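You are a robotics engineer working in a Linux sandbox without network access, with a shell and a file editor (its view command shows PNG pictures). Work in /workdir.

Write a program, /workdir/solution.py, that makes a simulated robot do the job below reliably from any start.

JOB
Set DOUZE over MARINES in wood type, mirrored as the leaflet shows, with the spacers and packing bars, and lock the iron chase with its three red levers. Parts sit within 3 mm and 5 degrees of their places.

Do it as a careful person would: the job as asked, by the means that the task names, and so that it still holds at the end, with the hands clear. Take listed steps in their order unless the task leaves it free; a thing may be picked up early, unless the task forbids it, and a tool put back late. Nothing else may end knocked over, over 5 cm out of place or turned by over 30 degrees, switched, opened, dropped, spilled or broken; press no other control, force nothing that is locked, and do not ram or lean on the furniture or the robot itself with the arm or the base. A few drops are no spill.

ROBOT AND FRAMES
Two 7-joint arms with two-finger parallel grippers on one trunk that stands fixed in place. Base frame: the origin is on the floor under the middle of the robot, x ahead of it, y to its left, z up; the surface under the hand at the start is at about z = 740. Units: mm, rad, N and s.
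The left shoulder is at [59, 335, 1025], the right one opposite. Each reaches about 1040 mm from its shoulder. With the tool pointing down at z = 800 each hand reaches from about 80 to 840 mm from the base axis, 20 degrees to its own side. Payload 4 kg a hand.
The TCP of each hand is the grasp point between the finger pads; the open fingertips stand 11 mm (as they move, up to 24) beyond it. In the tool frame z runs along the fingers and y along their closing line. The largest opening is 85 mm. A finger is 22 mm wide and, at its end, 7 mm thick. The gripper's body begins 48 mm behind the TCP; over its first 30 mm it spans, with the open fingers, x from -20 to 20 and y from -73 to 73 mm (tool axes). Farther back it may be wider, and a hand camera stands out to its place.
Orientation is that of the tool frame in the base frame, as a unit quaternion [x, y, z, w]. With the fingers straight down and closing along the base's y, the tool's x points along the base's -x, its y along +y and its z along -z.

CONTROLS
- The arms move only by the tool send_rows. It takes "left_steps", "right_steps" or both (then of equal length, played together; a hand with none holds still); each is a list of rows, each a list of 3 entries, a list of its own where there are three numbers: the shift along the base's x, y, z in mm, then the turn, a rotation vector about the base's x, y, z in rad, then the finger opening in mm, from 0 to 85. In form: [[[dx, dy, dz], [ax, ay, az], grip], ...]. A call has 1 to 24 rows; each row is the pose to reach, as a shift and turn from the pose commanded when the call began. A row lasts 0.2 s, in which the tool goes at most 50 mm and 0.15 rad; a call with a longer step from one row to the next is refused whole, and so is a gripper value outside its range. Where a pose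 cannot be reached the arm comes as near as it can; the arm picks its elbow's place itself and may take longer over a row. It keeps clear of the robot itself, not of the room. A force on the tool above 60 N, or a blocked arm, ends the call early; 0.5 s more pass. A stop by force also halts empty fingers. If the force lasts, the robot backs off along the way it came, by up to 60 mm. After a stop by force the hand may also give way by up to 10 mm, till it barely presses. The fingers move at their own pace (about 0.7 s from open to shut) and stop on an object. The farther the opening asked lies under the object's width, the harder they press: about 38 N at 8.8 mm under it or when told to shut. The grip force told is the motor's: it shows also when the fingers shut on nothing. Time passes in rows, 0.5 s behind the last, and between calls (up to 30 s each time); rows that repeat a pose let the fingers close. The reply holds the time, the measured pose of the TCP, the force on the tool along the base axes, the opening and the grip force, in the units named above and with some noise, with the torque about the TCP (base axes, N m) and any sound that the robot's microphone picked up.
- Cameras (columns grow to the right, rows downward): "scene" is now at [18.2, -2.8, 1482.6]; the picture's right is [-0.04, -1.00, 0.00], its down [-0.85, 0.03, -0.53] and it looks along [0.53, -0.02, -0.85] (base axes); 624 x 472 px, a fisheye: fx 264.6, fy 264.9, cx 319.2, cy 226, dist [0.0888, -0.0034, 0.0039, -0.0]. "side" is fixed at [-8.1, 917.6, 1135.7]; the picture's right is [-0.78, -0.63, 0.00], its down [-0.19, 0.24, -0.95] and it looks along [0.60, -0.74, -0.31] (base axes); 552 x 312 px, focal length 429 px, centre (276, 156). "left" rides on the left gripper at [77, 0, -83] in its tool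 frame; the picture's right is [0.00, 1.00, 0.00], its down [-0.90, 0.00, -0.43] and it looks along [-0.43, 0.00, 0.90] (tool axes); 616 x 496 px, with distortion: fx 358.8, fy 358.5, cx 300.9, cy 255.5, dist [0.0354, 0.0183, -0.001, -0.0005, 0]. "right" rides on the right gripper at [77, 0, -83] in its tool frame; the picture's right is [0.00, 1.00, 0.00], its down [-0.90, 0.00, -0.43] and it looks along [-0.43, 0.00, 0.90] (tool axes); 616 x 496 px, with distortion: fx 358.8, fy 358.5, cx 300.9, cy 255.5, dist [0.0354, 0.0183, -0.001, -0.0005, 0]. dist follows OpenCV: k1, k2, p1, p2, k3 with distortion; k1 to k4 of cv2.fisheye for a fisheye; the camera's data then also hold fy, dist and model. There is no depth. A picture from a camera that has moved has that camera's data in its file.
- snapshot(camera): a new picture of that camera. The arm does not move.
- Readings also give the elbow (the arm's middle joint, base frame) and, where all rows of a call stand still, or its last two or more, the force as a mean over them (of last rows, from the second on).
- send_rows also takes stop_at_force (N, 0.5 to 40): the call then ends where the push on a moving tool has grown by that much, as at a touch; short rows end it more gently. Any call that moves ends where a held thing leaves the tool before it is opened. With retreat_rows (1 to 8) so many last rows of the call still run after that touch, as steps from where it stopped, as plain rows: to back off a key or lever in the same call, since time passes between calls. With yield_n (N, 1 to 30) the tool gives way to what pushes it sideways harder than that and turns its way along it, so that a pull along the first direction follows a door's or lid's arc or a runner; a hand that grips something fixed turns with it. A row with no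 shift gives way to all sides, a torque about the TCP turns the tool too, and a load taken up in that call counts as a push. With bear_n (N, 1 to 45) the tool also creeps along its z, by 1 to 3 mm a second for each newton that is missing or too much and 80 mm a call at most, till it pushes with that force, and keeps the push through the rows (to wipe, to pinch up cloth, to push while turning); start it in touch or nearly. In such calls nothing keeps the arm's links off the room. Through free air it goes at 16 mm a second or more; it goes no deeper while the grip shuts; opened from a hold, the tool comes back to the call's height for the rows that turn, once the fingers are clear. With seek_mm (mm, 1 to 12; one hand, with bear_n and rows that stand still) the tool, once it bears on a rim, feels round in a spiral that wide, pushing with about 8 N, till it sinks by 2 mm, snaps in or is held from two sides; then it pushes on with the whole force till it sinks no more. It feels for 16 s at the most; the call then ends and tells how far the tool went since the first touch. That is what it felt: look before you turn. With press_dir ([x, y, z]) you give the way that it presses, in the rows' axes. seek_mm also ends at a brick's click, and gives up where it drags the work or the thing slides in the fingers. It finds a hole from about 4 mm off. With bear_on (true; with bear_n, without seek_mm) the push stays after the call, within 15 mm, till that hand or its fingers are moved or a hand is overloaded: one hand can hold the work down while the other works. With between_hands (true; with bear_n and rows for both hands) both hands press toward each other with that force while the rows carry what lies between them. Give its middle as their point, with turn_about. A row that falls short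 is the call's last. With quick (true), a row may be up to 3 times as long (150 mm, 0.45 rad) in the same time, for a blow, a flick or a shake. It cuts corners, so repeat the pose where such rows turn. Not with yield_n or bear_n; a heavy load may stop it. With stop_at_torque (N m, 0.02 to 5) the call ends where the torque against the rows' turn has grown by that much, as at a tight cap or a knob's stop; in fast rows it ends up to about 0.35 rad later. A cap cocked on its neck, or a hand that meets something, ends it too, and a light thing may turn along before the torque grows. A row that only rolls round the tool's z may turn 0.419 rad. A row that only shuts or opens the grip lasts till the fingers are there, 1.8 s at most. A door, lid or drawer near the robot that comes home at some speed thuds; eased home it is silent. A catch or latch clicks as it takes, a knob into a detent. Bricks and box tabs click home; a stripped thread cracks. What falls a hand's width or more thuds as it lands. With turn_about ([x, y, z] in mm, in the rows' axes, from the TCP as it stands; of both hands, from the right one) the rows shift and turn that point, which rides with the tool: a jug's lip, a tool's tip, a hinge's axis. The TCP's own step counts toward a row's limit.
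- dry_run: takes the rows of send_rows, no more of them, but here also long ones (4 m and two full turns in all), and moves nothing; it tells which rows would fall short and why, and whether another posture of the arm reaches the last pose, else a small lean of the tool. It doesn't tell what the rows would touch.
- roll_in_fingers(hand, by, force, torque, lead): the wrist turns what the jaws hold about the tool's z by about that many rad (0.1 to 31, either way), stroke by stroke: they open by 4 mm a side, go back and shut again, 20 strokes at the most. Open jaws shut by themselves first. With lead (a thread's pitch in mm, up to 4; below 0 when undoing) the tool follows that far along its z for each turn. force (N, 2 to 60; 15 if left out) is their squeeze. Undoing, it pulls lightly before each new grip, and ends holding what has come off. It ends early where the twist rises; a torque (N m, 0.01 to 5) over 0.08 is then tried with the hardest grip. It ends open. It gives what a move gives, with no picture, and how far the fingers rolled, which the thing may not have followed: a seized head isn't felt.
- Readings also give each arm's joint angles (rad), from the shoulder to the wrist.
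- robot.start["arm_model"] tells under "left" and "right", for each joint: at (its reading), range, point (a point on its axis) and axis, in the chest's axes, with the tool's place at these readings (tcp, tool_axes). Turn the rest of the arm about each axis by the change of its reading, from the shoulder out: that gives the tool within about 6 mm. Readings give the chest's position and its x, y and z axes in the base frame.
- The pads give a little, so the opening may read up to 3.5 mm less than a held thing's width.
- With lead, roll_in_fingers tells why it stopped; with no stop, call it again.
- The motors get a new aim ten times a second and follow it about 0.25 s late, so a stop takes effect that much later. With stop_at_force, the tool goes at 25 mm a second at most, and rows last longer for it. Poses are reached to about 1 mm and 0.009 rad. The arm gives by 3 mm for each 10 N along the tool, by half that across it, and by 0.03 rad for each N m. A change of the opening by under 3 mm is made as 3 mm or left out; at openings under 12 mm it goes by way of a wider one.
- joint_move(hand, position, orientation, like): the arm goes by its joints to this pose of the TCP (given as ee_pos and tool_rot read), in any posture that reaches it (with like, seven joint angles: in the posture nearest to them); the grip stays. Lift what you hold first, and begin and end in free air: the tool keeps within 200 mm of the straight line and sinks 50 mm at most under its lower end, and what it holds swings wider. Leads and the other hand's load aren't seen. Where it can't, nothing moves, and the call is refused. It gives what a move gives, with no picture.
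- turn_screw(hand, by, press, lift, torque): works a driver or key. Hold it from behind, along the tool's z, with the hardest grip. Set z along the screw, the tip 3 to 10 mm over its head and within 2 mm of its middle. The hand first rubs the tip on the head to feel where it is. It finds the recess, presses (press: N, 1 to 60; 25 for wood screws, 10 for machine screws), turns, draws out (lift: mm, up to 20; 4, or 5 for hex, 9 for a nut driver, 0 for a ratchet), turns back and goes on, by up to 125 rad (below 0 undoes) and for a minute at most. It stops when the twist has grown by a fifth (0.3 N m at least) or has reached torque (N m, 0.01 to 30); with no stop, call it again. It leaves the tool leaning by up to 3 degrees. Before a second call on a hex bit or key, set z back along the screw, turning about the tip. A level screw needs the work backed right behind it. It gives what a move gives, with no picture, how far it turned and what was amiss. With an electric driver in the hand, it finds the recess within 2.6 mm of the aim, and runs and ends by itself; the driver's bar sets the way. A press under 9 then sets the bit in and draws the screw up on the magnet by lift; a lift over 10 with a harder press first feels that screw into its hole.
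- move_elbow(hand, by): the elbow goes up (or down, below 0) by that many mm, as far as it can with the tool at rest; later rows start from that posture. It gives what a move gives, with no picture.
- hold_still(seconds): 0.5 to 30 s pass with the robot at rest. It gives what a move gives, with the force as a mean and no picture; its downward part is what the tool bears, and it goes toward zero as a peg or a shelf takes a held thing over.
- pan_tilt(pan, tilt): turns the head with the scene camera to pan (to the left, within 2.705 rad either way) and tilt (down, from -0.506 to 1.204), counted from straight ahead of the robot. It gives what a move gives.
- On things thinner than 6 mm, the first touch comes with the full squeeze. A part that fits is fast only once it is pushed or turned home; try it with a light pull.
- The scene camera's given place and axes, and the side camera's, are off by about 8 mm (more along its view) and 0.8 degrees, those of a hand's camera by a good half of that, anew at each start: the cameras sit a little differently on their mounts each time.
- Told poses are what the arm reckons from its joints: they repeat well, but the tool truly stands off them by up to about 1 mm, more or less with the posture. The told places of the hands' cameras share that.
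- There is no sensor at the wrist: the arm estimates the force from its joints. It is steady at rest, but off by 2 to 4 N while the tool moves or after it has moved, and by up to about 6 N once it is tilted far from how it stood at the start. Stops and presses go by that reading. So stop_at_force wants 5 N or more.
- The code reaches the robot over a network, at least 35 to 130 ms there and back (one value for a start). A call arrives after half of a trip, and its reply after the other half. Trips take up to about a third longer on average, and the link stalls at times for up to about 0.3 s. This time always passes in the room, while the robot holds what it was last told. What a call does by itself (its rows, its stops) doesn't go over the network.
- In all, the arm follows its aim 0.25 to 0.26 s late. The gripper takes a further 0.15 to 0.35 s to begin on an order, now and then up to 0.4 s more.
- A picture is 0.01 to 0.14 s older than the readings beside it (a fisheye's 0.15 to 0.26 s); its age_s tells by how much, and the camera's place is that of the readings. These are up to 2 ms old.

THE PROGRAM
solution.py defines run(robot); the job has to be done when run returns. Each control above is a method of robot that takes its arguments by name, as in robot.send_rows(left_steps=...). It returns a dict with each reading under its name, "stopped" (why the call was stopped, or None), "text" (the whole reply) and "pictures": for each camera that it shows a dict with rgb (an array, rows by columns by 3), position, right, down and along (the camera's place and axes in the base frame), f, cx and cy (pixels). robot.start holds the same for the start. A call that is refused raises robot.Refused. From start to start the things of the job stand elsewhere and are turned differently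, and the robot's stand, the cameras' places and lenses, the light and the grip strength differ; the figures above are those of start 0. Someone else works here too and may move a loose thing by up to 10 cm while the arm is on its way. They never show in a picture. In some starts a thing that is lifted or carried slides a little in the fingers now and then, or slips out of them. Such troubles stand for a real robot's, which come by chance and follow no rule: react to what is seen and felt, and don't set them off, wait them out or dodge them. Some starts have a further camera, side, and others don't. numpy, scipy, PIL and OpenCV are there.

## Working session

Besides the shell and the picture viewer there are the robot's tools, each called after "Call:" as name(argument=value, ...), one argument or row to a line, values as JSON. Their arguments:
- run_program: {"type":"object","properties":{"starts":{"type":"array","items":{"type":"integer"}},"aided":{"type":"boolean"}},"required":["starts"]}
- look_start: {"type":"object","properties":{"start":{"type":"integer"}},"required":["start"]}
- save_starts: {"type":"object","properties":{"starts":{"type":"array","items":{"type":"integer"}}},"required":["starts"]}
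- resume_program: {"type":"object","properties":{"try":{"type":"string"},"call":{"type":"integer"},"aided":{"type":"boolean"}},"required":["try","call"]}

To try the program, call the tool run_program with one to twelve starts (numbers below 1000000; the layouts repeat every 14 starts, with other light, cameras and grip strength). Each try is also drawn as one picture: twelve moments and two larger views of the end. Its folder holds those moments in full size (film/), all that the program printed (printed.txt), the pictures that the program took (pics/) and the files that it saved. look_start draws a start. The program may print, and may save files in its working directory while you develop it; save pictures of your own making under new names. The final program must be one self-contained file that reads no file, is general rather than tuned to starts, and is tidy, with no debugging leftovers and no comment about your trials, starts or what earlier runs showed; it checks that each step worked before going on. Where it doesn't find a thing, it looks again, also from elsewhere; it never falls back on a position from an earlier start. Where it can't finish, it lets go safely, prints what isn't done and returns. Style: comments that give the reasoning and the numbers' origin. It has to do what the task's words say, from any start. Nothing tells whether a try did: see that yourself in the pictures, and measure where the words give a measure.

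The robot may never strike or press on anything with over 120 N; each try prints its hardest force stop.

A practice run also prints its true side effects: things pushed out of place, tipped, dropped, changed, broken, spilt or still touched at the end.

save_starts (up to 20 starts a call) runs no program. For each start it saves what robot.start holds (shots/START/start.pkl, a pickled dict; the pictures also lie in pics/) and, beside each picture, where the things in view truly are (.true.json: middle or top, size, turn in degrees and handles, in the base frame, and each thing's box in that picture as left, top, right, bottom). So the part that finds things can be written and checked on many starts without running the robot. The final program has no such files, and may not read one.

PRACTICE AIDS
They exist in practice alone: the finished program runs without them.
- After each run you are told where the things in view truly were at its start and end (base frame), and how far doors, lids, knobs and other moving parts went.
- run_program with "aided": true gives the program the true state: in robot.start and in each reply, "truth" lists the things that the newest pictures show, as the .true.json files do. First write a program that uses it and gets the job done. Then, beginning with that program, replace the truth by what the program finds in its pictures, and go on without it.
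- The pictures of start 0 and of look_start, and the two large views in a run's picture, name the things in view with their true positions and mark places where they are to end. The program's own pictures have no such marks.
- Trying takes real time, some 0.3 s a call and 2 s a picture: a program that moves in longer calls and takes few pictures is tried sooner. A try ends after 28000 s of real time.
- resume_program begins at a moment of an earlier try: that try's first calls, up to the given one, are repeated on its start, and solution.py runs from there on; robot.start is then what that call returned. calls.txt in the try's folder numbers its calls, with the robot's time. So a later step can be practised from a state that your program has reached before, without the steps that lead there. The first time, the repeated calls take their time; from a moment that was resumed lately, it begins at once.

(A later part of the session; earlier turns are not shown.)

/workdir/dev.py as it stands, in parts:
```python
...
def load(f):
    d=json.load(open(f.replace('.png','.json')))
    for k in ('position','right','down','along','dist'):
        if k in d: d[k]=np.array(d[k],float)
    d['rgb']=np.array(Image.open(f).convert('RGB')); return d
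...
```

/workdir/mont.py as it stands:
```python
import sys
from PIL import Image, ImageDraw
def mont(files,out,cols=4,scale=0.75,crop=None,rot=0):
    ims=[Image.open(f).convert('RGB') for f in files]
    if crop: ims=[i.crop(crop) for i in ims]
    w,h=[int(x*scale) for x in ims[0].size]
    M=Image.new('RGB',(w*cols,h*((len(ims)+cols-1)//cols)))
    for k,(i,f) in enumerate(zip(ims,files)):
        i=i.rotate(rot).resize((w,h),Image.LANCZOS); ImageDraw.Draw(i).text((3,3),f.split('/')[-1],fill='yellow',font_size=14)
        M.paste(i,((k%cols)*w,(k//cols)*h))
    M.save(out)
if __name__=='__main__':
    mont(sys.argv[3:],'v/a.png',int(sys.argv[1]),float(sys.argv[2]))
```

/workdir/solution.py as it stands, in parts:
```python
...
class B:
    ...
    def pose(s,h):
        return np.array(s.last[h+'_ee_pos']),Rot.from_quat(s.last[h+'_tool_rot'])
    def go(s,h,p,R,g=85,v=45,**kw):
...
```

View /workdir/v/a.png

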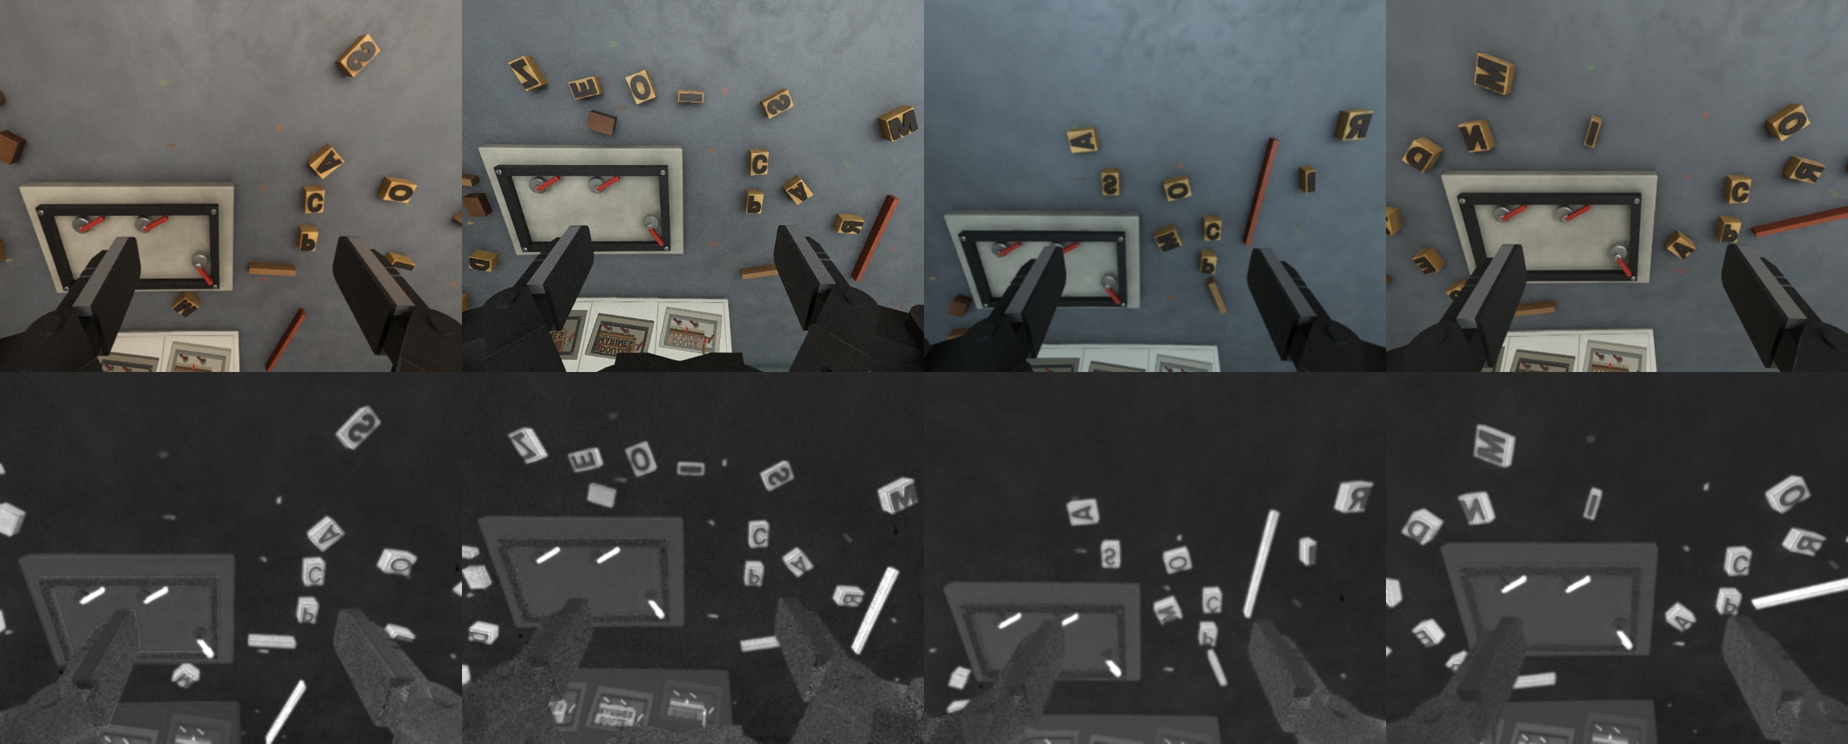

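```bash
cd /workdir; mkdir -p src
cat > src/a_head.py <<'EOF'
"""Set DOUZE over MARINES in wood type and lock the chase.

The hand cameras are calibrated on the chase. Each part is found by matching its
drawn outline to the pictures, carried into the chase, set down a finger's
thickness short of its place and pushed home with the shut fingertips. Then the
three cam levers are swung to their stops.

Units are mm and rad. A pose is a 4 x 4 matrix. The chase's own frame has its
origin on the stone in the far right inner corner, u running left along the far
rail and v toward the robot. These are the directions "along the line" and "down
the page" of the print, so in (u, v) the mirrored forme reads like ordinary text.
"""
import functools
import itertools
from dataclasses import dataclass

import cv2
import numpy as np
from scipy.ndimage import map_coordinates
from scipy.optimize import least_squares
from scipy.spatial.transform import Rotation

# ------------------------------------------------------------------ the things

# Sizes of the chase, triangulated from hand camera pictures.
INNER = (227.5, 128.8)                  # clear space between the rails, along u and v
RAIL_WIDTH, RAIL_HEIGHT = 14.0, 12.0
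STONE = (-35.4, 263.3, -30.4, 168.5)    # u from, u to, v from, v to
STONE_HEIGHT = 20.0
TABLE_Z = 740.0                         # as the task gives it; a touch refines it

# Each lever's pivot (u, v) and its direction when open. The leaflet shows them
# locked a third of a turn further anticlockwise. The side one comes first: the
# lines must close up lengthwise before the other two pinch them.
LEVERS = (((207.0, 40.0), np.radians(-60)), ((44.5, 109.0), np.radians(30)),
          ((133.5, 109.0), np.radians(30)))
LEVER_SWING = np.radians(120)
LEVER_LENGTH, LEVER_WIDTH, LEVER_TOP = 39.5, 6.0, 23.0
CAM_RADIUS, CAM_THROW, CAM_HEIGHT = 12.5, 4.5, 12.5

# The leaflet is a board that leans back behind the chase.
LEAFLET_WIDTH, LEAFLET_SLOPE, LEAFLET_LEAN = 420.0, 300.0, np.radians(30)

# Sizes along u, v and up. C and P lie on the table too and must be left alone.
LETTER_WIDTHS = dict(A=29, C=26, D=28, E=22, I=14, M=34, N=28, O=28, P=26, R=27, S=24,
                     U=26, Z=24)
SIZES = {letter: (width, 36, 23) for letter, width in LETTER_WIDTHS.items()}
SIZES.update({"spacer": (25, 36, 17), "strip": (178, 8, 17), "long bar": (178, 12, 17),
              "short bar": (12, 79, 17)})
RELIEF = 3.0                            # the inked face stands this high on its block

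EOF
cat > gl2.py <<'EOF'
import pickle,cv2,numpy as np
G=pickle.load(open('glyphs.pkl','rb')); P={}
for k in 'CDOPRSU':
    m=G[k].copy(); w=dict(U=11.2).get(k,13); m[:,:int(250-w*10)]=0; m[:,int(250+w*10):]=0; m[:250-156]=0; m[250+156:]=0
    m=(cv2.GaussianBlur(m.astype('f4'),(0,0),2)>.5).astype('u1')
    cs=sorted(cv2.findContours(m,cv2.RETR_LIST,cv2.CHAIN_APPROX_NONE)[0],key=cv2.contourArea,reverse=True)
    P[k]=[(cv2.approxPolyDP(c,3.2,True)[:,0]+.5-250)/10*[-1,1] for c in cs if cv2.contourArea(c)>300]
h=15.6
P['I']=[[(-5,-h),(5,-h),(5,h),(-5,h)]]
P['A']=[[(-4.5,-h),(4.5,-h),(12.4,h),(4.7,h),(3.6,11.2),(-3.6,11.2),(-4.7,h),(-12.4,h)],[(0,-6.3),(2.5,4),(-2.5,4)]]
P['E']=[[(-9.3,-h),(9.3,-h),(9.3,-8),(-2.2,-8),(-2.2,-3.9),(7.7,-3.9),(7.7,3.5),(-2.2,3.5),(-2.2,8),(9.3,8),(9.3,h),(-9.3,h)]]
P['M']=[[(-15.4,-h),(-3.8,-h),(0,2),(3.8,-h),(15.4,-h),(15.4,h),(7.5,h),(7.5,-4.8),(3.4,h),(-3.4,h),(-7.5,-4.8),(-7.5,h),(-15.4,h)]]
P['N']=[[(-12.1,-h),(-5,-h),(4.5,-2),(4.5,-h),(12.1,-h),(12.1,h),(5,h),(-4.5,2),(-4.5,h),(-12.1,h)]]
P['Z']=[[(-9.8,-h),(9.8,-h),(9.8,-12.5),(0,8),(9.8,8),(9.8,h),(-9.8,h),(-9.8,12.5),(0,-8),(-9.8,-8)]]
P={k:[np.array(c,float) for c in v] for k,v in P.items()}
pickle.dump(P,open('poly0.pkl','wb'))
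EOF
cat > wrglyph.py <<'EOF'
import pickle,sys,textwrap,numpy as np
P=pickle.load(open(sys.argv[1],'rb'))
out='''# The letters' faces, traced from close pictures: u, v pairs in tenths of a mm from
# the block's middle. A bar sets off the outline of a counter.
FACES = {
'''
for k in sorted(P):
    s=' | '.join(' '.join(f'{round(a*10)},{round(b*10)}' for a,b in c) for c in P[k])
    L=textwrap.wrap(s,84)
    out+=f'    "{k}": '+'\n         '.join(f'"{l}{" " if i<len(L)-1 else ""}"' for i,l in enumerate(L))+',\n'
out+='''}
GLYPHS = {letter: [np.array([pair.split(",") for pair in outline.split()], float) / 10
                   for outline in text.split("|")] for letter, text in FACES.items()}

'''
open('src/b_glyphs.py','w').write(out)
EOF
python3 gl2.py; python3 wrglyph.py poly0.pkl
cat > src/c_geom.py <<'EOF'

# -------------------------------------------------------------------- geometry

def shift(x=0.0, y=0.0, z=0.0):
    pose = np.eye(4)
    pose[:3, 3] = x, y, z
    return pose


def turn(x=0.0, y=0.0, z=0.0):
    """The pose for a rotation vector."""
    pose = np.eye(4)
    pose[:3, :3] = cv2.Rodrigues(np.array([x, y, z], float))[0]
    return pose


def inverse(pose):
    return np.linalg.inv(pose)


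def apply(pose, points):
    return np.asarray(points, float) @ pose[:3, :3].T + pose[:3, 3]


def rotation_vector(pose):
    return Rotation.from_matrix(pose[:3, :3]).as_rotvec()


def yaw_of(pose):
    return np.arctan2(pose[1, 0], pose[0, 0])


def wrap(angle):
    return (angle + np.pi) % (2 * np.pi) - np.pi


def about(point, motion):
    """The motion, carried out about a point instead of the origin."""
    return shift(*point) @ motion @ shift(*-np.asarray(point))


CORNERS = np.array(list(itertools.product((-0.5, 0.5), repeat=3)))


@dataclass(eq=False)
class Box:
    """A loose part or an obstacle; its pose is that of its middle."""
    kind: str
    pose: np.ndarray
    size: tuple
    rounding: float = 0.0       # radius of the upright edges
    seen_from: float = np.inf   # distance of the camera that gave the pose

    @property
    def centre(self):
        return self.pose[:3, 3]

    @property
    def height(self):
        return np.abs(self.pose[2, :3]) @ self.size

    @property
    def upright(self):
        """Letters must lie face up; the plain parts are alike either way up."""
        return (self.pose[2, 2] if self.kind in GLYPHS else abs(self.pose[2, 2])) > 0.9

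    def at(self, pose):
        return Box(self.kind, pose, self.size, self.rounding, self.seen_from)

    def corners(self):
        return apply(self.pose, CORNERS * self.size)

    def surface(self, spacing=4.0):
        """Points all over the faces."""
        return apply(self.pose, box_points(tuple(self.size), spacing))

    def distance(self, points):
        """Signed distance of each point from the surface."""
        beyond = np.abs((points - self.centre) @ self.pose[:3, :3]) - np.divide(self.size, 2)
        flat = beyond[:, :2] + self.rounding
        aside = (np.linalg.norm(np.maximum(flat, 0), axis=1) + np.minimum(flat.max(1), 0)
                 - self.rounding)
        above = beyond[:, 2]
        return (np.hypot(np.maximum(aside, 0), np.maximum(above, 0))
                + np.minimum(np.maximum(aside, above), 0))


@functools.lru_cache(maxsize=None)
def box_points(size, spacing):
    axes = [np.linspace(-s / 2, s / 2, int(np.ceil(s / spacing)) + 1) for s in size]
    grid = np.stack(np.meshgrid(*axes), -1).reshape(-1, 3)
    return grid[np.isclose(np.abs(grid), np.divide(size, 2)).any(1)]


def span(kind, frame, xs, ys, zs, rounding=0.0):
    """The box between given limits along a frame's axes."""
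    limits = np.array([xs, ys, zs], float)
    return Box(kind, frame @ shift(*limits.mean(1)), tuple(np.ptp(limits, axis=1)), rounding)


def part_at(kind, pose):
    return Box(kind, pose, SIZES[kind])


def clearance(points, obstacles):
    """The least distance from any point to any obstacle, up to 50 mm."""
    low, high = points.min(0), points.max(0)
    least = 50.0
    for box in obstacles:
        reach = np.abs(box.pose[:3, :3]) @ box.size / 2
        if np.maximum(box.centre - reach - high, low - box.centre - reach).max() < least:
            least = min(least, box.distance(points).min())
    return least


# --------------------------------------------------------------------- the hand

PAD_WIDTH, PAD_THICKNESS = 22.0, 7.0
FINGER_THICKNESS = 13.0     # with the link behind the pad, from 6 mm above the tip on
OPEN, SHUT = 85.0, 0.0
DOWN = turn(y=np.pi)        # fingers straight down, closing along y


def tip_reach(gap):
    """How far the fingertips stand beyond the TCP. They swing on 57 mm links, from
    11 mm when open to the 24.4 mm that a touch on the table gives when shut."""
    return np.sqrt(57.15 ** 2 - (gap / 2 - 4.9) ** 2) - 32.5


@functools.lru_cache(maxsize=None)
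def finger_boxes(gap):
    """Pads, links and knuckles in the tool frame, as the other hand's camera shows them."""
    tip, inner, here = tip_reach(gap), gap / 2, np.eye(4)
    boxes = []
    for side in (-1, 1):
        for kind, half, across, along in (
                ("pad", PAD_WIDTH / 2, (inner, inner + PAD_THICKNESS), (tip - 38, tip)),
                ("link", 7.5, (inner + PAD_THICKNESS, inner + FINGER_THICKNESS),
                 (tip - 44, tip - 6)),
                ("knuckle", 15, (inner, inner + 33), (tip - 62, tip - 42)),
                ("crank", 20, (0, 62 + gap / 8), (-78, min(tip - 60, -48)))):
            boxes.append(span(kind, here, (-half, half), np.multiply(side, across), along))
    return boxes


@functools.lru_cache(maxsize=None)
def hand_points(gap):
    """Points on the whole hand up to the wrist joint, in the tool frame."""
    here = np.eye(4)
    body = (span("camera", here, (-56, 102), (-24, 24), (-125, -78)),
            span("flange", here, (-45, 90), (-45, 45), (-185, -125)),
            span("wrist", here, (-50, 50), (-50, 50), (-360, -185)))
    fine = [box.surface(3.0 if box.kind in ("pad", "link") else 9.0) for box in finger_boxes(gap)]
    return np.vstack(fine + [box.surface(16.0) for box in body])

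EOF
cat > src/d_vision.py <<'EOF'

# --------------------------------------------------------------------- pictures

class View:
    """A picture with its lens distortion taken out, and where it was taken from."""

    def __init__(self, picture, tint=None, mount=np.eye(4), tool=None, gap=OPEN):
        fx, cx, cy = picture["f"], picture["cx"], picture["cy"]
        lens = np.array([[fx, 0, cx], [0, picture.get("fy", fx), cy], [0, 0, 1]])
        dist = np.array(picture.get("dist", np.zeros(5)), float)
        size = picture["rgb"].shape[1::-1]
        if picture.get("model") == "fisheye":
            # Straightened, the middle of a fisheye picture takes a larger canvas.
            size = (2 * size[0], 2 * size[1])
            self.lens = np.array([[1.5 * fx, 0, 2 * cx], [0, 1.5 * fx, 2 * cy], [0, 0, 1]])
            maps = cv2.fisheye.initUndistortRectifyMap(lens, dist, np.eye(3), self.lens, size,
                                                       cv2.CV_32FC1)
        else:
            self.lens = lens
            maps = cv2.initUndistortRectifyMap(lens, dist, None, lens, size, cv2.CV_32FC1)
        self.rgb = cv2.remap(np.asarray(picture["rgb"], np.float32), *maps, cv2.INTER_LINEAR,
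                             borderMode=cv2.BORDER_REPLICATE)
        self.told = shift(*picture["position"])
        axes = np.stack([picture["right"], picture["down"], picture["along"]], 1)
        self.told[:3, :3] = Rotation.from_matrix(axes).as_matrix()
        self.pose = self.told @ mount

        self.free = np.zeros(size[::-1], np.uint8)      # not hidden by the hand's own fingers
        self.free[4:-4, 4:-4] = 1
        if tool is not None:
            fingers = [box.at(tool @ box.pose) for box in finger_boxes(round(gap))]
            self.free &= 1 - self.outline(fingers, grow=6)

        # Red over blue, as a logarithm, does not change with shade. Counted from the
        # table's own (tint), stone and ink give up to 0.2 and wood 0.45 to 0.8.
        logs = np.log(cv2.GaussianBlur(self.rgb, (0, 0), 0.6) + 6)
        ratios = logs[..., :1] - logs[..., [2, 1]]
        self.tint = np.percentile(ratios[self.free > 0], 30, axis=0) if tint is None else tint
        self.warmth, self.redness = np.moveaxis(ratios - self.tint, -1, 0).astype(np.float32)
        self.wood = np.clip((self.warmth - 0.22) / 0.36, 0, 1)
        self.light = logs.mean(2)

    @property
    def eye(self):
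        return self.pose[:3, 3]

    def project(self, points):
        seen = (np.asarray(points, float) - self.eye) @ self.pose[:3, :3]
        depth = np.maximum(seen[..., 2:], 5.0)
        return seen[..., :2] / depth * self.lens.diagonal()[:2] + self.lens[:2, 2]

    def pixels_per_mm(self, point):
        return self.lens[0, 0] / max((point - self.eye) @ self.pose[:3, 2], 5.0)

    def sample(self, image, points):
        pixels = self.project(points)
        return map_coordinates(image, [pixels[..., 1], pixels[..., 0]], order=1, output=float)

    def shows(self, points):
        return self.sample(self.free, points) > 0.99

    def outline(self, boxes, grow=0):
        """A mask of the boxes' silhouettes, grown by some pixels."""
        mask = np.zeros_like(self.free)
        for box in boxes:
            hull = cv2.convexHull(np.round(self.project(box.corners())).astype(np.int32))
            cv2.fillConvexPoly(mask, hull, 1)
        return cv2.dilate(mask, np.ones((2 * grow + 1,) * 2, np.uint8))

    def plan(self, image, corner, shape, step=1.0):
        """The image as a map of a level plane: from the corner (x, y, z) on, columns run
        along x and rows along y."""
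        plane = np.array([[step, 0, corner[0]], [0, step, corner[1]], [0, 0, corner[2]]])
        plane[:, 2] -= self.eye
        seen = self.pose[:3, :3].T @ plane
        flat = cv2.warpPerspective(image, self.lens @ seen, shape,
                                   flags=cv2.INTER_LINEAR | cv2.WARP_INVERSE_MAP)
        ahead = (seen[2, 0] * np.arange(shape[0]) + seen[2, 1] * np.arange(shape[1])[:, None]
                 + seen[2, 2]) > 0
        return flat * ahead


def correlation(first, second, weight):
    total = weight.sum() + 1e-6
    first = first - (first * weight).sum() / total
    second = second - (second * weight).sum() / total
    spread = np.sqrt((first ** 2 * weight).sum() * (second ** 2 * weight).sum())
    return float((first * second * weight).sum() / (spread + 1e-6))


class Window:
    """The piece of a view round one part, in which that part is drawn and compared."""

    def __init__(self, view, part, others=()):
        self.view, self.part = view, part
        self.scale = view.pixels_per_mm(part.centre)
        pixels = view.project(part.corners())
        limit = np.array(view.free.shape[::-1])
        self.low = np.clip(pixels.min(0) - 12 * self.scale, 0, limit - 8).astype(int)
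        self.high = np.clip(pixels.max(0) + 12 * self.scale, self.low + 8, limit).astype(int)
        self.cut = np.s_[self.low[1]:self.high[1], self.low[0]:self.high[0]]
        self.fine = 4 if np.prod(self.high - self.low) < 40000 else 2

        # Where a neighbour shows, this part's edge does not. Only a taller
        # neighbour, though, can cover this part's top.
        top = part.centre[2] + part.height / 2
        taller = [box for box in others if box.centre[2] + box.height / 2 > top + 2]
        own_top = self.paint([self.face(part.pose)]) > 0.5
        hidden = (view.outline(others, grow=2)[self.cut] > 0) & ~own_top
        hidden |= view.outline(taller, grow=2)[self.cut] > 0
        self.usable = (view.free[self.cut] * ~hidden).astype(np.float32)

    def paint(self, outlines):
        """The share of each pixel inside the outlines, by drawing them finer."""
        shape = self.high - self.low
        canvas = np.zeros(shape[::-1] * self.fine, np.uint8)
        corners = [((pixels - self.low + 0.5) * self.fine - 0.5) * 16 for pixels in outlines]
        cv2.fillPoly(canvas, [np.round(c).astype(np.int32) for c in corners], 255, shift=4)
        return cv2.resize(canvas, shape, interpolation=cv2.INTER_AREA).astype(np.float32) / 255

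    def body(self):
        """The corners of the bare wood in the part's own frame."""
        corners = CORNERS * self.part.size
        corners[1::2, 2] -= RELIEF * (self.part.kind in GLYPHS)
        return corners

    def face(self, pose):
        return self.view.project(apply(pose, self.body()[[1, 3, 7, 5]]))

    def silhouette(self, pose):
        pixels = self.view.project(apply(pose, self.body())).astype(np.float32)
        return self.paint([cv2.convexHull(pixels)[:, 0]])

    def ink(self, pose):
        """The raised letter; its flanks are dark too, so it is drawn at two heights."""
        if self.part.kind not in GLYPHS or (self.view.eye - pose[:3, 3]) @ pose[:3, 2] < 12:
            return 0
        top = self.part.size[2] / 2
        layers = [self.paint([self.view.project(apply(pose, np.c_[o, np.full(len(o), z)]))
                              for o in GLYPHS[self.part.kind]]) for z in (top, top - RELIEF + 0.5)]
        return np.maximum(*layers)

    def wood(self, pose):
        return np.clip(self.silhouette(pose) - self.ink(pose), 0, 1)

    def near(self, pose, margin):
        """Weights: the usable pixels on the part and within a margin (mm) of it."""
        outside = (self.silhouette(pose) < 0.5).astype(np.uint8)
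        away = cv2.distanceTransform(outside, cv2.DIST_L2, 3)
        return self.usable * (away < margin * self.scale + 1)

    def fit(self, pose, motion, freedoms, blurs=(3.0, 1.5, 0.6)):
        """Move the drawn part onto the seen one, by Gauss-Newton from coarse to fine.

        motion(pose, amounts) gives the moved pose; a unit of each amount should be
        about a millimetre. What the picture does not tell stays as it was."""
        for blur in blurs:
            weight = self.near(pose, 3 + 1.5 * blur)
            used = weight > 0
            if used.sum() < 50:
                break
            sigma = max(blur * self.scale, 0.8)

            def soft(image):
                return cv2.GaussianBlur(image * weight, (0, 0), sigma)[used]
            seen, level = soft(self.view.wood[self.cut]), soft(np.float32(1))
            for _ in range(4):
                drawn = soft(self.wood(pose))
                slopes = [(soft(self.wood(motion(pose, 0.5 * unit))) - drawn) / 0.5
                          for unit in np.eye(freedoms)]
                terms = np.stack(slopes + [drawn, level], 1).astype(float)
                damping = np.diag([0.02 * self.scale ** 2] * freedoms + [1e-6, 1e-6])
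                solved = np.linalg.solve(terms.T @ terms + damping, terms.T @ seen)
                amounts = np.clip(solved[:freedoms] / max(solved[freedoms], 0.3), -3, 3)
                pose = motion(pose, amounts)
                if np.abs(amounts).max() < 0.1 * blur:
                    break
        return pose

    def likeness(self, pose):
        """How well wood and background agree with the drawn part: 1 at best."""
        weight = self.near(pose, 5)
        drawn = cv2.GaussianBlur(self.wood(pose), (0, 0), 1.0)
        return correlation(self.view.wood[self.cut], drawn, weight)

    def legibility(self, pose):
        """How well the face's light and dark agree with the letter. Brightness is
        sharper than colour; the hand's broad shadow is filtered out of it."""
        weight = self.usable * (self.paint([self.face(pose)]) > 0.99)

        def detail(image):
            def mean(values):
                return cv2.GaussianBlur(values, (0, 0), 5 * self.scale)
            return image - mean(image * weight) / (mean(weight) + 1e-6)
        drawn = cv2.GaussianBlur(self.wood(pose), (0, 0), 0.9)
        return correlation(detail(self.view.rgb[self.cut][..., 0]), detail(drawn), weight)

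    def share_shown(self):
        points = self.part.surface(6.0)
        return self.view.shows(points[points[:, 2] > self.part.centre[2]]).mean()


def slide(pose, amounts):
    """The three freedoms of a part that lies flat."""
    return shift(amounts[0], amounts[1]) @ about(pose[:3, 3], turn(z=amounts[2] / 30)) @ pose


def lying(kind, x, y, floor, yaw, attitude=np.eye(4)):
    part = part_at(kind, turn(z=yaw) @ attitude)
    return part.at(shift(x, y, floor + part.height / 2) @ part.pose)


def match(view, part, others=(), blurs=(3.0, 1.5, 0.6)):
    """The part, slid to where the view shows it, and a score from 0 to 1."""
    window = Window(view, part, others)
    found = part.at(window.fit(part.pose, slide, 3, blurs))
    found.seen_from = np.linalg.norm(view.eye - found.centre)
    window = Window(view, found, others)
    if window.share_shown() < (0.45 if max(part.size) > 100 else 0.85):
        return found, 0.0
    score = window.likeness(found.pose)
    if part.kind in GLYPHS and part.upright:
        score = (score + 2 * window.legibility(found.pose)) / 3
    return found, score


PATCH = 25      # half the side of a letter's template, mm: the widest block's half diagonal


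@functools.lru_cache(maxsize=None)
def letter_bank():
    """Every letter's face at every 10 degrees, at 1 px a mm, with the block's mask."""
    names, faces, masks = [], [], []
    for letter, yaw in itertools.product(GLYPHS, np.radians(np.arange(0, 360, 10))):
        def drawn(outlines):
            canvas = np.zeros((8 * PATCH,) * 2, np.uint8)
            corners = [(o @ turn(z=yaw)[:2, :2].T + PATCH + 0.5) * 4 for o in outlines]
            cv2.fillPoly(canvas, [c.astype(np.int32) for c in corners], 255)
            return cv2.resize(canvas, (2 * PATCH,) * 2, interpolation=cv2.INTER_AREA) / 255
        mask = drawn([(CORNERS * SIZES[letter])[[0, 2, 6, 4], :2]])
        face = 1 - cv2.GaussianBlur(drawn(GLYPHS[letter]), (0, 0), 1.0)
        face = (face - (face * mask).sum() / mask.sum()) * mask
        names.append((letter, yaw))
        faces.append(face.ravel() / np.linalg.norm(face))
        masks.append(mask.ravel())
    return names, np.float32(faces).T, np.float32(masks).T


def read_letter(view, x, y, floor, others=()):
    """The letter that lies face up within 8 mm of a spot, and its score."""
    names, faces, masks = letter_bank()
    corner = np.array([x - PATCH - 8, y - PATCH - 8, floor + SIZES["E"][2] - 1])
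    glow = view.plan(view.wood * view.rgb[..., 0], corner, (2 * PATCH + 16,) * 2)
    patches = np.lib.stride_tricks.sliding_window_view(cv2.GaussianBlur(glow, (0, 0), 1.0),
                                                       (2 * PATCH,) * 2)[::2, ::2]
    rows = patches.reshape(-1, 4 * PATCH ** 2)
    spread = rows ** 2 @ masks - (rows @ masks) ** 2 / masks.sum(0)
    scores = rows @ faces / np.sqrt(np.maximum(spread, 0) + 100)
    best, tried = (None, 0.0), []
    for index in np.argsort(-scores.max(0)):
        letter, yaw = names[index]
        if len(tried) == 4 or scores[:, index].max() < max(0.4, scores.max() - 0.2):
            break
        if any(name == letter and abs(wrap(yaw - other)) < 0.7 for name, other in tried):
            continue
        tried.append((letter, yaw))
        row, column = np.unravel_index(scores[:, index].argmax(), patches.shape[:2])
        guess = lying(letter, x - 8 + 2 * column, y - 8 + 2 * row, floor, yaw)
        best = max(best, match(view, guess, others, (1.5, 0.6)), key=lambda pair: pair[1])
    return best


def plain_guesses(view, centre, length, yaw, floor):
    """Spacers and bars that a patch of bare wood of this length could be."""
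    # Red over green against red over blue: bars give 0.44, spacers 0.54, the strip 0.75.
    spot = centre + [[dx, dy, 0] for dx in (-2, 0, 2) for dy in (-2, 0, 2)]
    hue = view.sample(view.redness, spot).mean() / max(view.sample(view.warmth, spot).mean(), 0.1)
    if length > 130:
        kind, turns = "strip" if hue > 0.58 else "long bar", [0]
    elif length > 70:
        kind, turns = "short bar", [np.pi / 2]
    else:
        kind, turns = "spacer", np.arange(4) * np.pi / 4 if hue > 0.47 else []
    return [lying(kind, *centre[:2], floor, yaw + extra) for extra in turns]


GOOD_MATCH = 0.72


def find_parts(view, floor, known=(), centre=None, radius=450):
    """What lies on a level floor in this view, apart from the known boxes.

    Returns the recognised parts, and the patches of wood that are none of them
    as boxes of kind "wood"."""
    centre = view.eye if centre is None else centre
    corner = np.array([centre[0] - radius, centre[1] - radius, floor + 21])
    shape = (2 * radius,) * 2
    found = []

    def unexplained(height):
        usable = view.free & (1 - view.outline([*known, *found], grow=3))
        return [view.plan(image, [*corner[:2], floor + height], shape)
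                for image in (view.wood * usable, np.float32(usable))]

    # A letter shows as a dent of ink in a patch of wood.
    wood, usable = unexplained(21)
    closed = cv2.morphologyEx(wood, cv2.MORPH_CLOSE,
                              cv2.getStructuringElement(cv2.MORPH_ELLIPSE, (21, 21)))
    ink = cv2.GaussianBlur((closed - wood) * usable, (0, 0), 9)
    while ink.max() > 0.05:
        row, column = np.unravel_index(ink.argmax(), ink.shape)
        part, score = read_letter(view, corner[0] + column, corner[1] + row, floor, [*known, *found])
        if score > GOOD_MATCH and all(other.distance(part.centre[None]) > 4 for other in found):
            found.append(part)
            cv2.circle(ink, np.int32(part.centre[:2] - corner[:2]), 25, 0, -1)
        cv2.circle(ink, (column, row), 13, 0, -1)

    wood, usable = unexplained(10)
    patches = cv2.morphologyEx(np.uint8(wood > 0.4), cv2.MORPH_OPEN, np.ones((5, 5), np.uint8))
    edge = cv2.dilate(np.uint8(view.plan(np.float32(view.free), [*corner[:2], floor + 10], shape)
                               < 0.5), np.ones((9, 9), np.uint8))
    strays = []
    for outline in cv2.findContours(patches, cv2.RETR_EXTERNAL, cv2.CHAIN_APPROX_NONE)[0]:
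        middle, (length, width), degrees = cv2.minAreaRect(outline)
        if length < width:
            length, width, degrees = width, length, degrees + 90
        if not 250 < cv2.contourArea(outline) < 9000:       # less is a chip or an ink stain
            continue
        spot = np.array([*(corner[:2] + middle), floor + 10])
        whole = not edge[outline[:, 0, 1], outline[:, 0, 0]].any()
        guesses = plain_guesses(view, spot, length, np.radians(degrees), floor) if whole else []
        part, score = max((match(view, guess, [*known, *found]) for guess in guesses),
                          key=lambda pair: pair[1], default=(None, 0.0))
        if score > 0.85:
            found.append(part)
        elif whole:
            strays.append(Box("wood", shift(*spot[:2], floor + 12) @ turn(z=np.radians(degrees)),
                              (length, width, 24), seen_from=np.linalg.norm(view.eye - spot)))
    return found, strays

EOF
cat > build.sh <<'EOF'
cd /workdir; cat src/*.py > solution.py
EOF
cat > t_find.py <<'EOF'
import sys,time; from dev import load,json,pickle,Image,Rot
from solution import *
def tool_of(d,h):
    T=shift(*d[h+'_ee_pos']); T[:3,:3]=Rot.from_quat(d[h+'_tool_rot']).as_matrix(); return T
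def kind(t):
    n=t['name']; return n.split()[1].upper() if n.startswith('letter') else {'blank':'spacer','thin':'strip','short':'short bar','long':'long bar'}[n.split()[0]]
def truth(s):
    return [lying(kind(t),*t['centre'][:2],740,np.radians(t['yaw']+(90 if kind(t)=='short bar' else 180))) for t in json.load(open(f'shots/{s}/pics/000_scene.true.json'))['things']]
def overlay(v,boxes,col=(0,255,0),im=None,k=1):
    im=cv2.resize(v.rgb.astype('u1'),None,fx=k,fy=k,interpolation=cv2.INTER_CUBIC) if im is None else im
    for b in boxes:
        p=(v.project(b.corners())+.5)*k-.5
        cv2.polylines(im,[np.int32(p[[1,3,7,5]]*16)],True,col,1,cv2.LINE_AA,4); cv2.putText(im,b.kind,np.int32(p.max(0)),0,.5,col)
    return im
if __name__=='__main__':
  n=ok=0; ims=[]
  for s in list(range(14))+[14,15,28,29]:
    d=pickle.load(open(f'shots/{s}/start.pkl','rb')); T=truth(s); msg=[]
    for h in ('left','right'):
        v=View(d['pictures'][h],tool=tool_of(d,h)); t0=time.time(); F,S=find_parts(v,740)
        for t in T:
            if v.shows(t.corners()).all() and np.linalg.norm(t.centre-v.eye)<480:
                n+=1; c=[f for f in F if np.linalg.norm(f.centre-t.centre)<16]
                if not c: msg.append(f'miss {t.kind}@{np.linalg.norm(t.centre-v.eye):.0f}'); continue
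                f=c[0]; e=np.degrees(wrap(yaw_of(f.pose)-yaw_of(t.pose)))
                if t.kind in 'IO' or t.kind not in GLYPHS: e=(e+90)%180-90
                if f.kind!=t.kind or abs(e)>5: msg.append(f'{t.kind}->{f.kind} {e:.0f}')
                else: ok+=1
        msg+=[f'extra {f.kind}' for f in F if f.kind not in ('C','P','long bar') and min(np.linalg.norm(f.centre-t.centre) for t in T)>16]
        if s in (4,8,9): ims.append(overlay(v,S,(255,0,255),overlay(v,F))//(2-v.free[...,None]))
    print(s,round(time.time()-t0,1),msg)
  print(ok,n); Image.fromarray(np.vstack([np.hstack(ims[:3]),np.hstack(ims[3:])])).save('v/a.png')
EOF
sh build.sh; export OMP_NUM_THREADS=1; python3 t_find.py
```

```text
0 2.5 ['D->O -1', 'R->P 1', 'miss I@349', 'Z->Z 178', 'N->N -180']
1 0.6 ['O->C -0', 'S->S -180', 'miss N@455']
2 0.4 ['D->O 180', 'N->N -180']
3 0.7 ['N->N 180', 'E->spacer -176', 'N->N -179']
4 0.7 []
5 3.0 ['S->S -180', 'extra short bar', 'miss E@454']
6 1.0 ['miss spacer@397', 'D->O 178', 'Z->Z -180']
7 3.2 ['Z->Z 179', 'miss E@407']
8 0.9 ['O->C 1', 'miss M@449', 'miss I@459', 'miss D@443', 'miss E@383', 'extra I']
9 1.3 ['N->N -180', 'D->O -178', 'Z->Z -178', 'miss N@429']
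10 1.1 ['S->S 180', 'D->O 180', 'Z->Z 180', 'miss E@430']
11 0.9 ['miss I@403', 'miss E@375']
12 2.4 ['D->O 179', 'Z->Z -179', 'miss E@387']
13 1.7 ['D->C 1', 'Z->Z 178', 'miss N@411']
14 2.1 ['D->O -178', 'miss I@455', 'Z->Z 179', 'miss E@409']
15 0.9 ['D->O 1']
28 2.9 ['D->O 180', 'Z->Z 177', 'N->N -179']
29 0.7 ['O->C 1', 'miss N@464']
126 177
```

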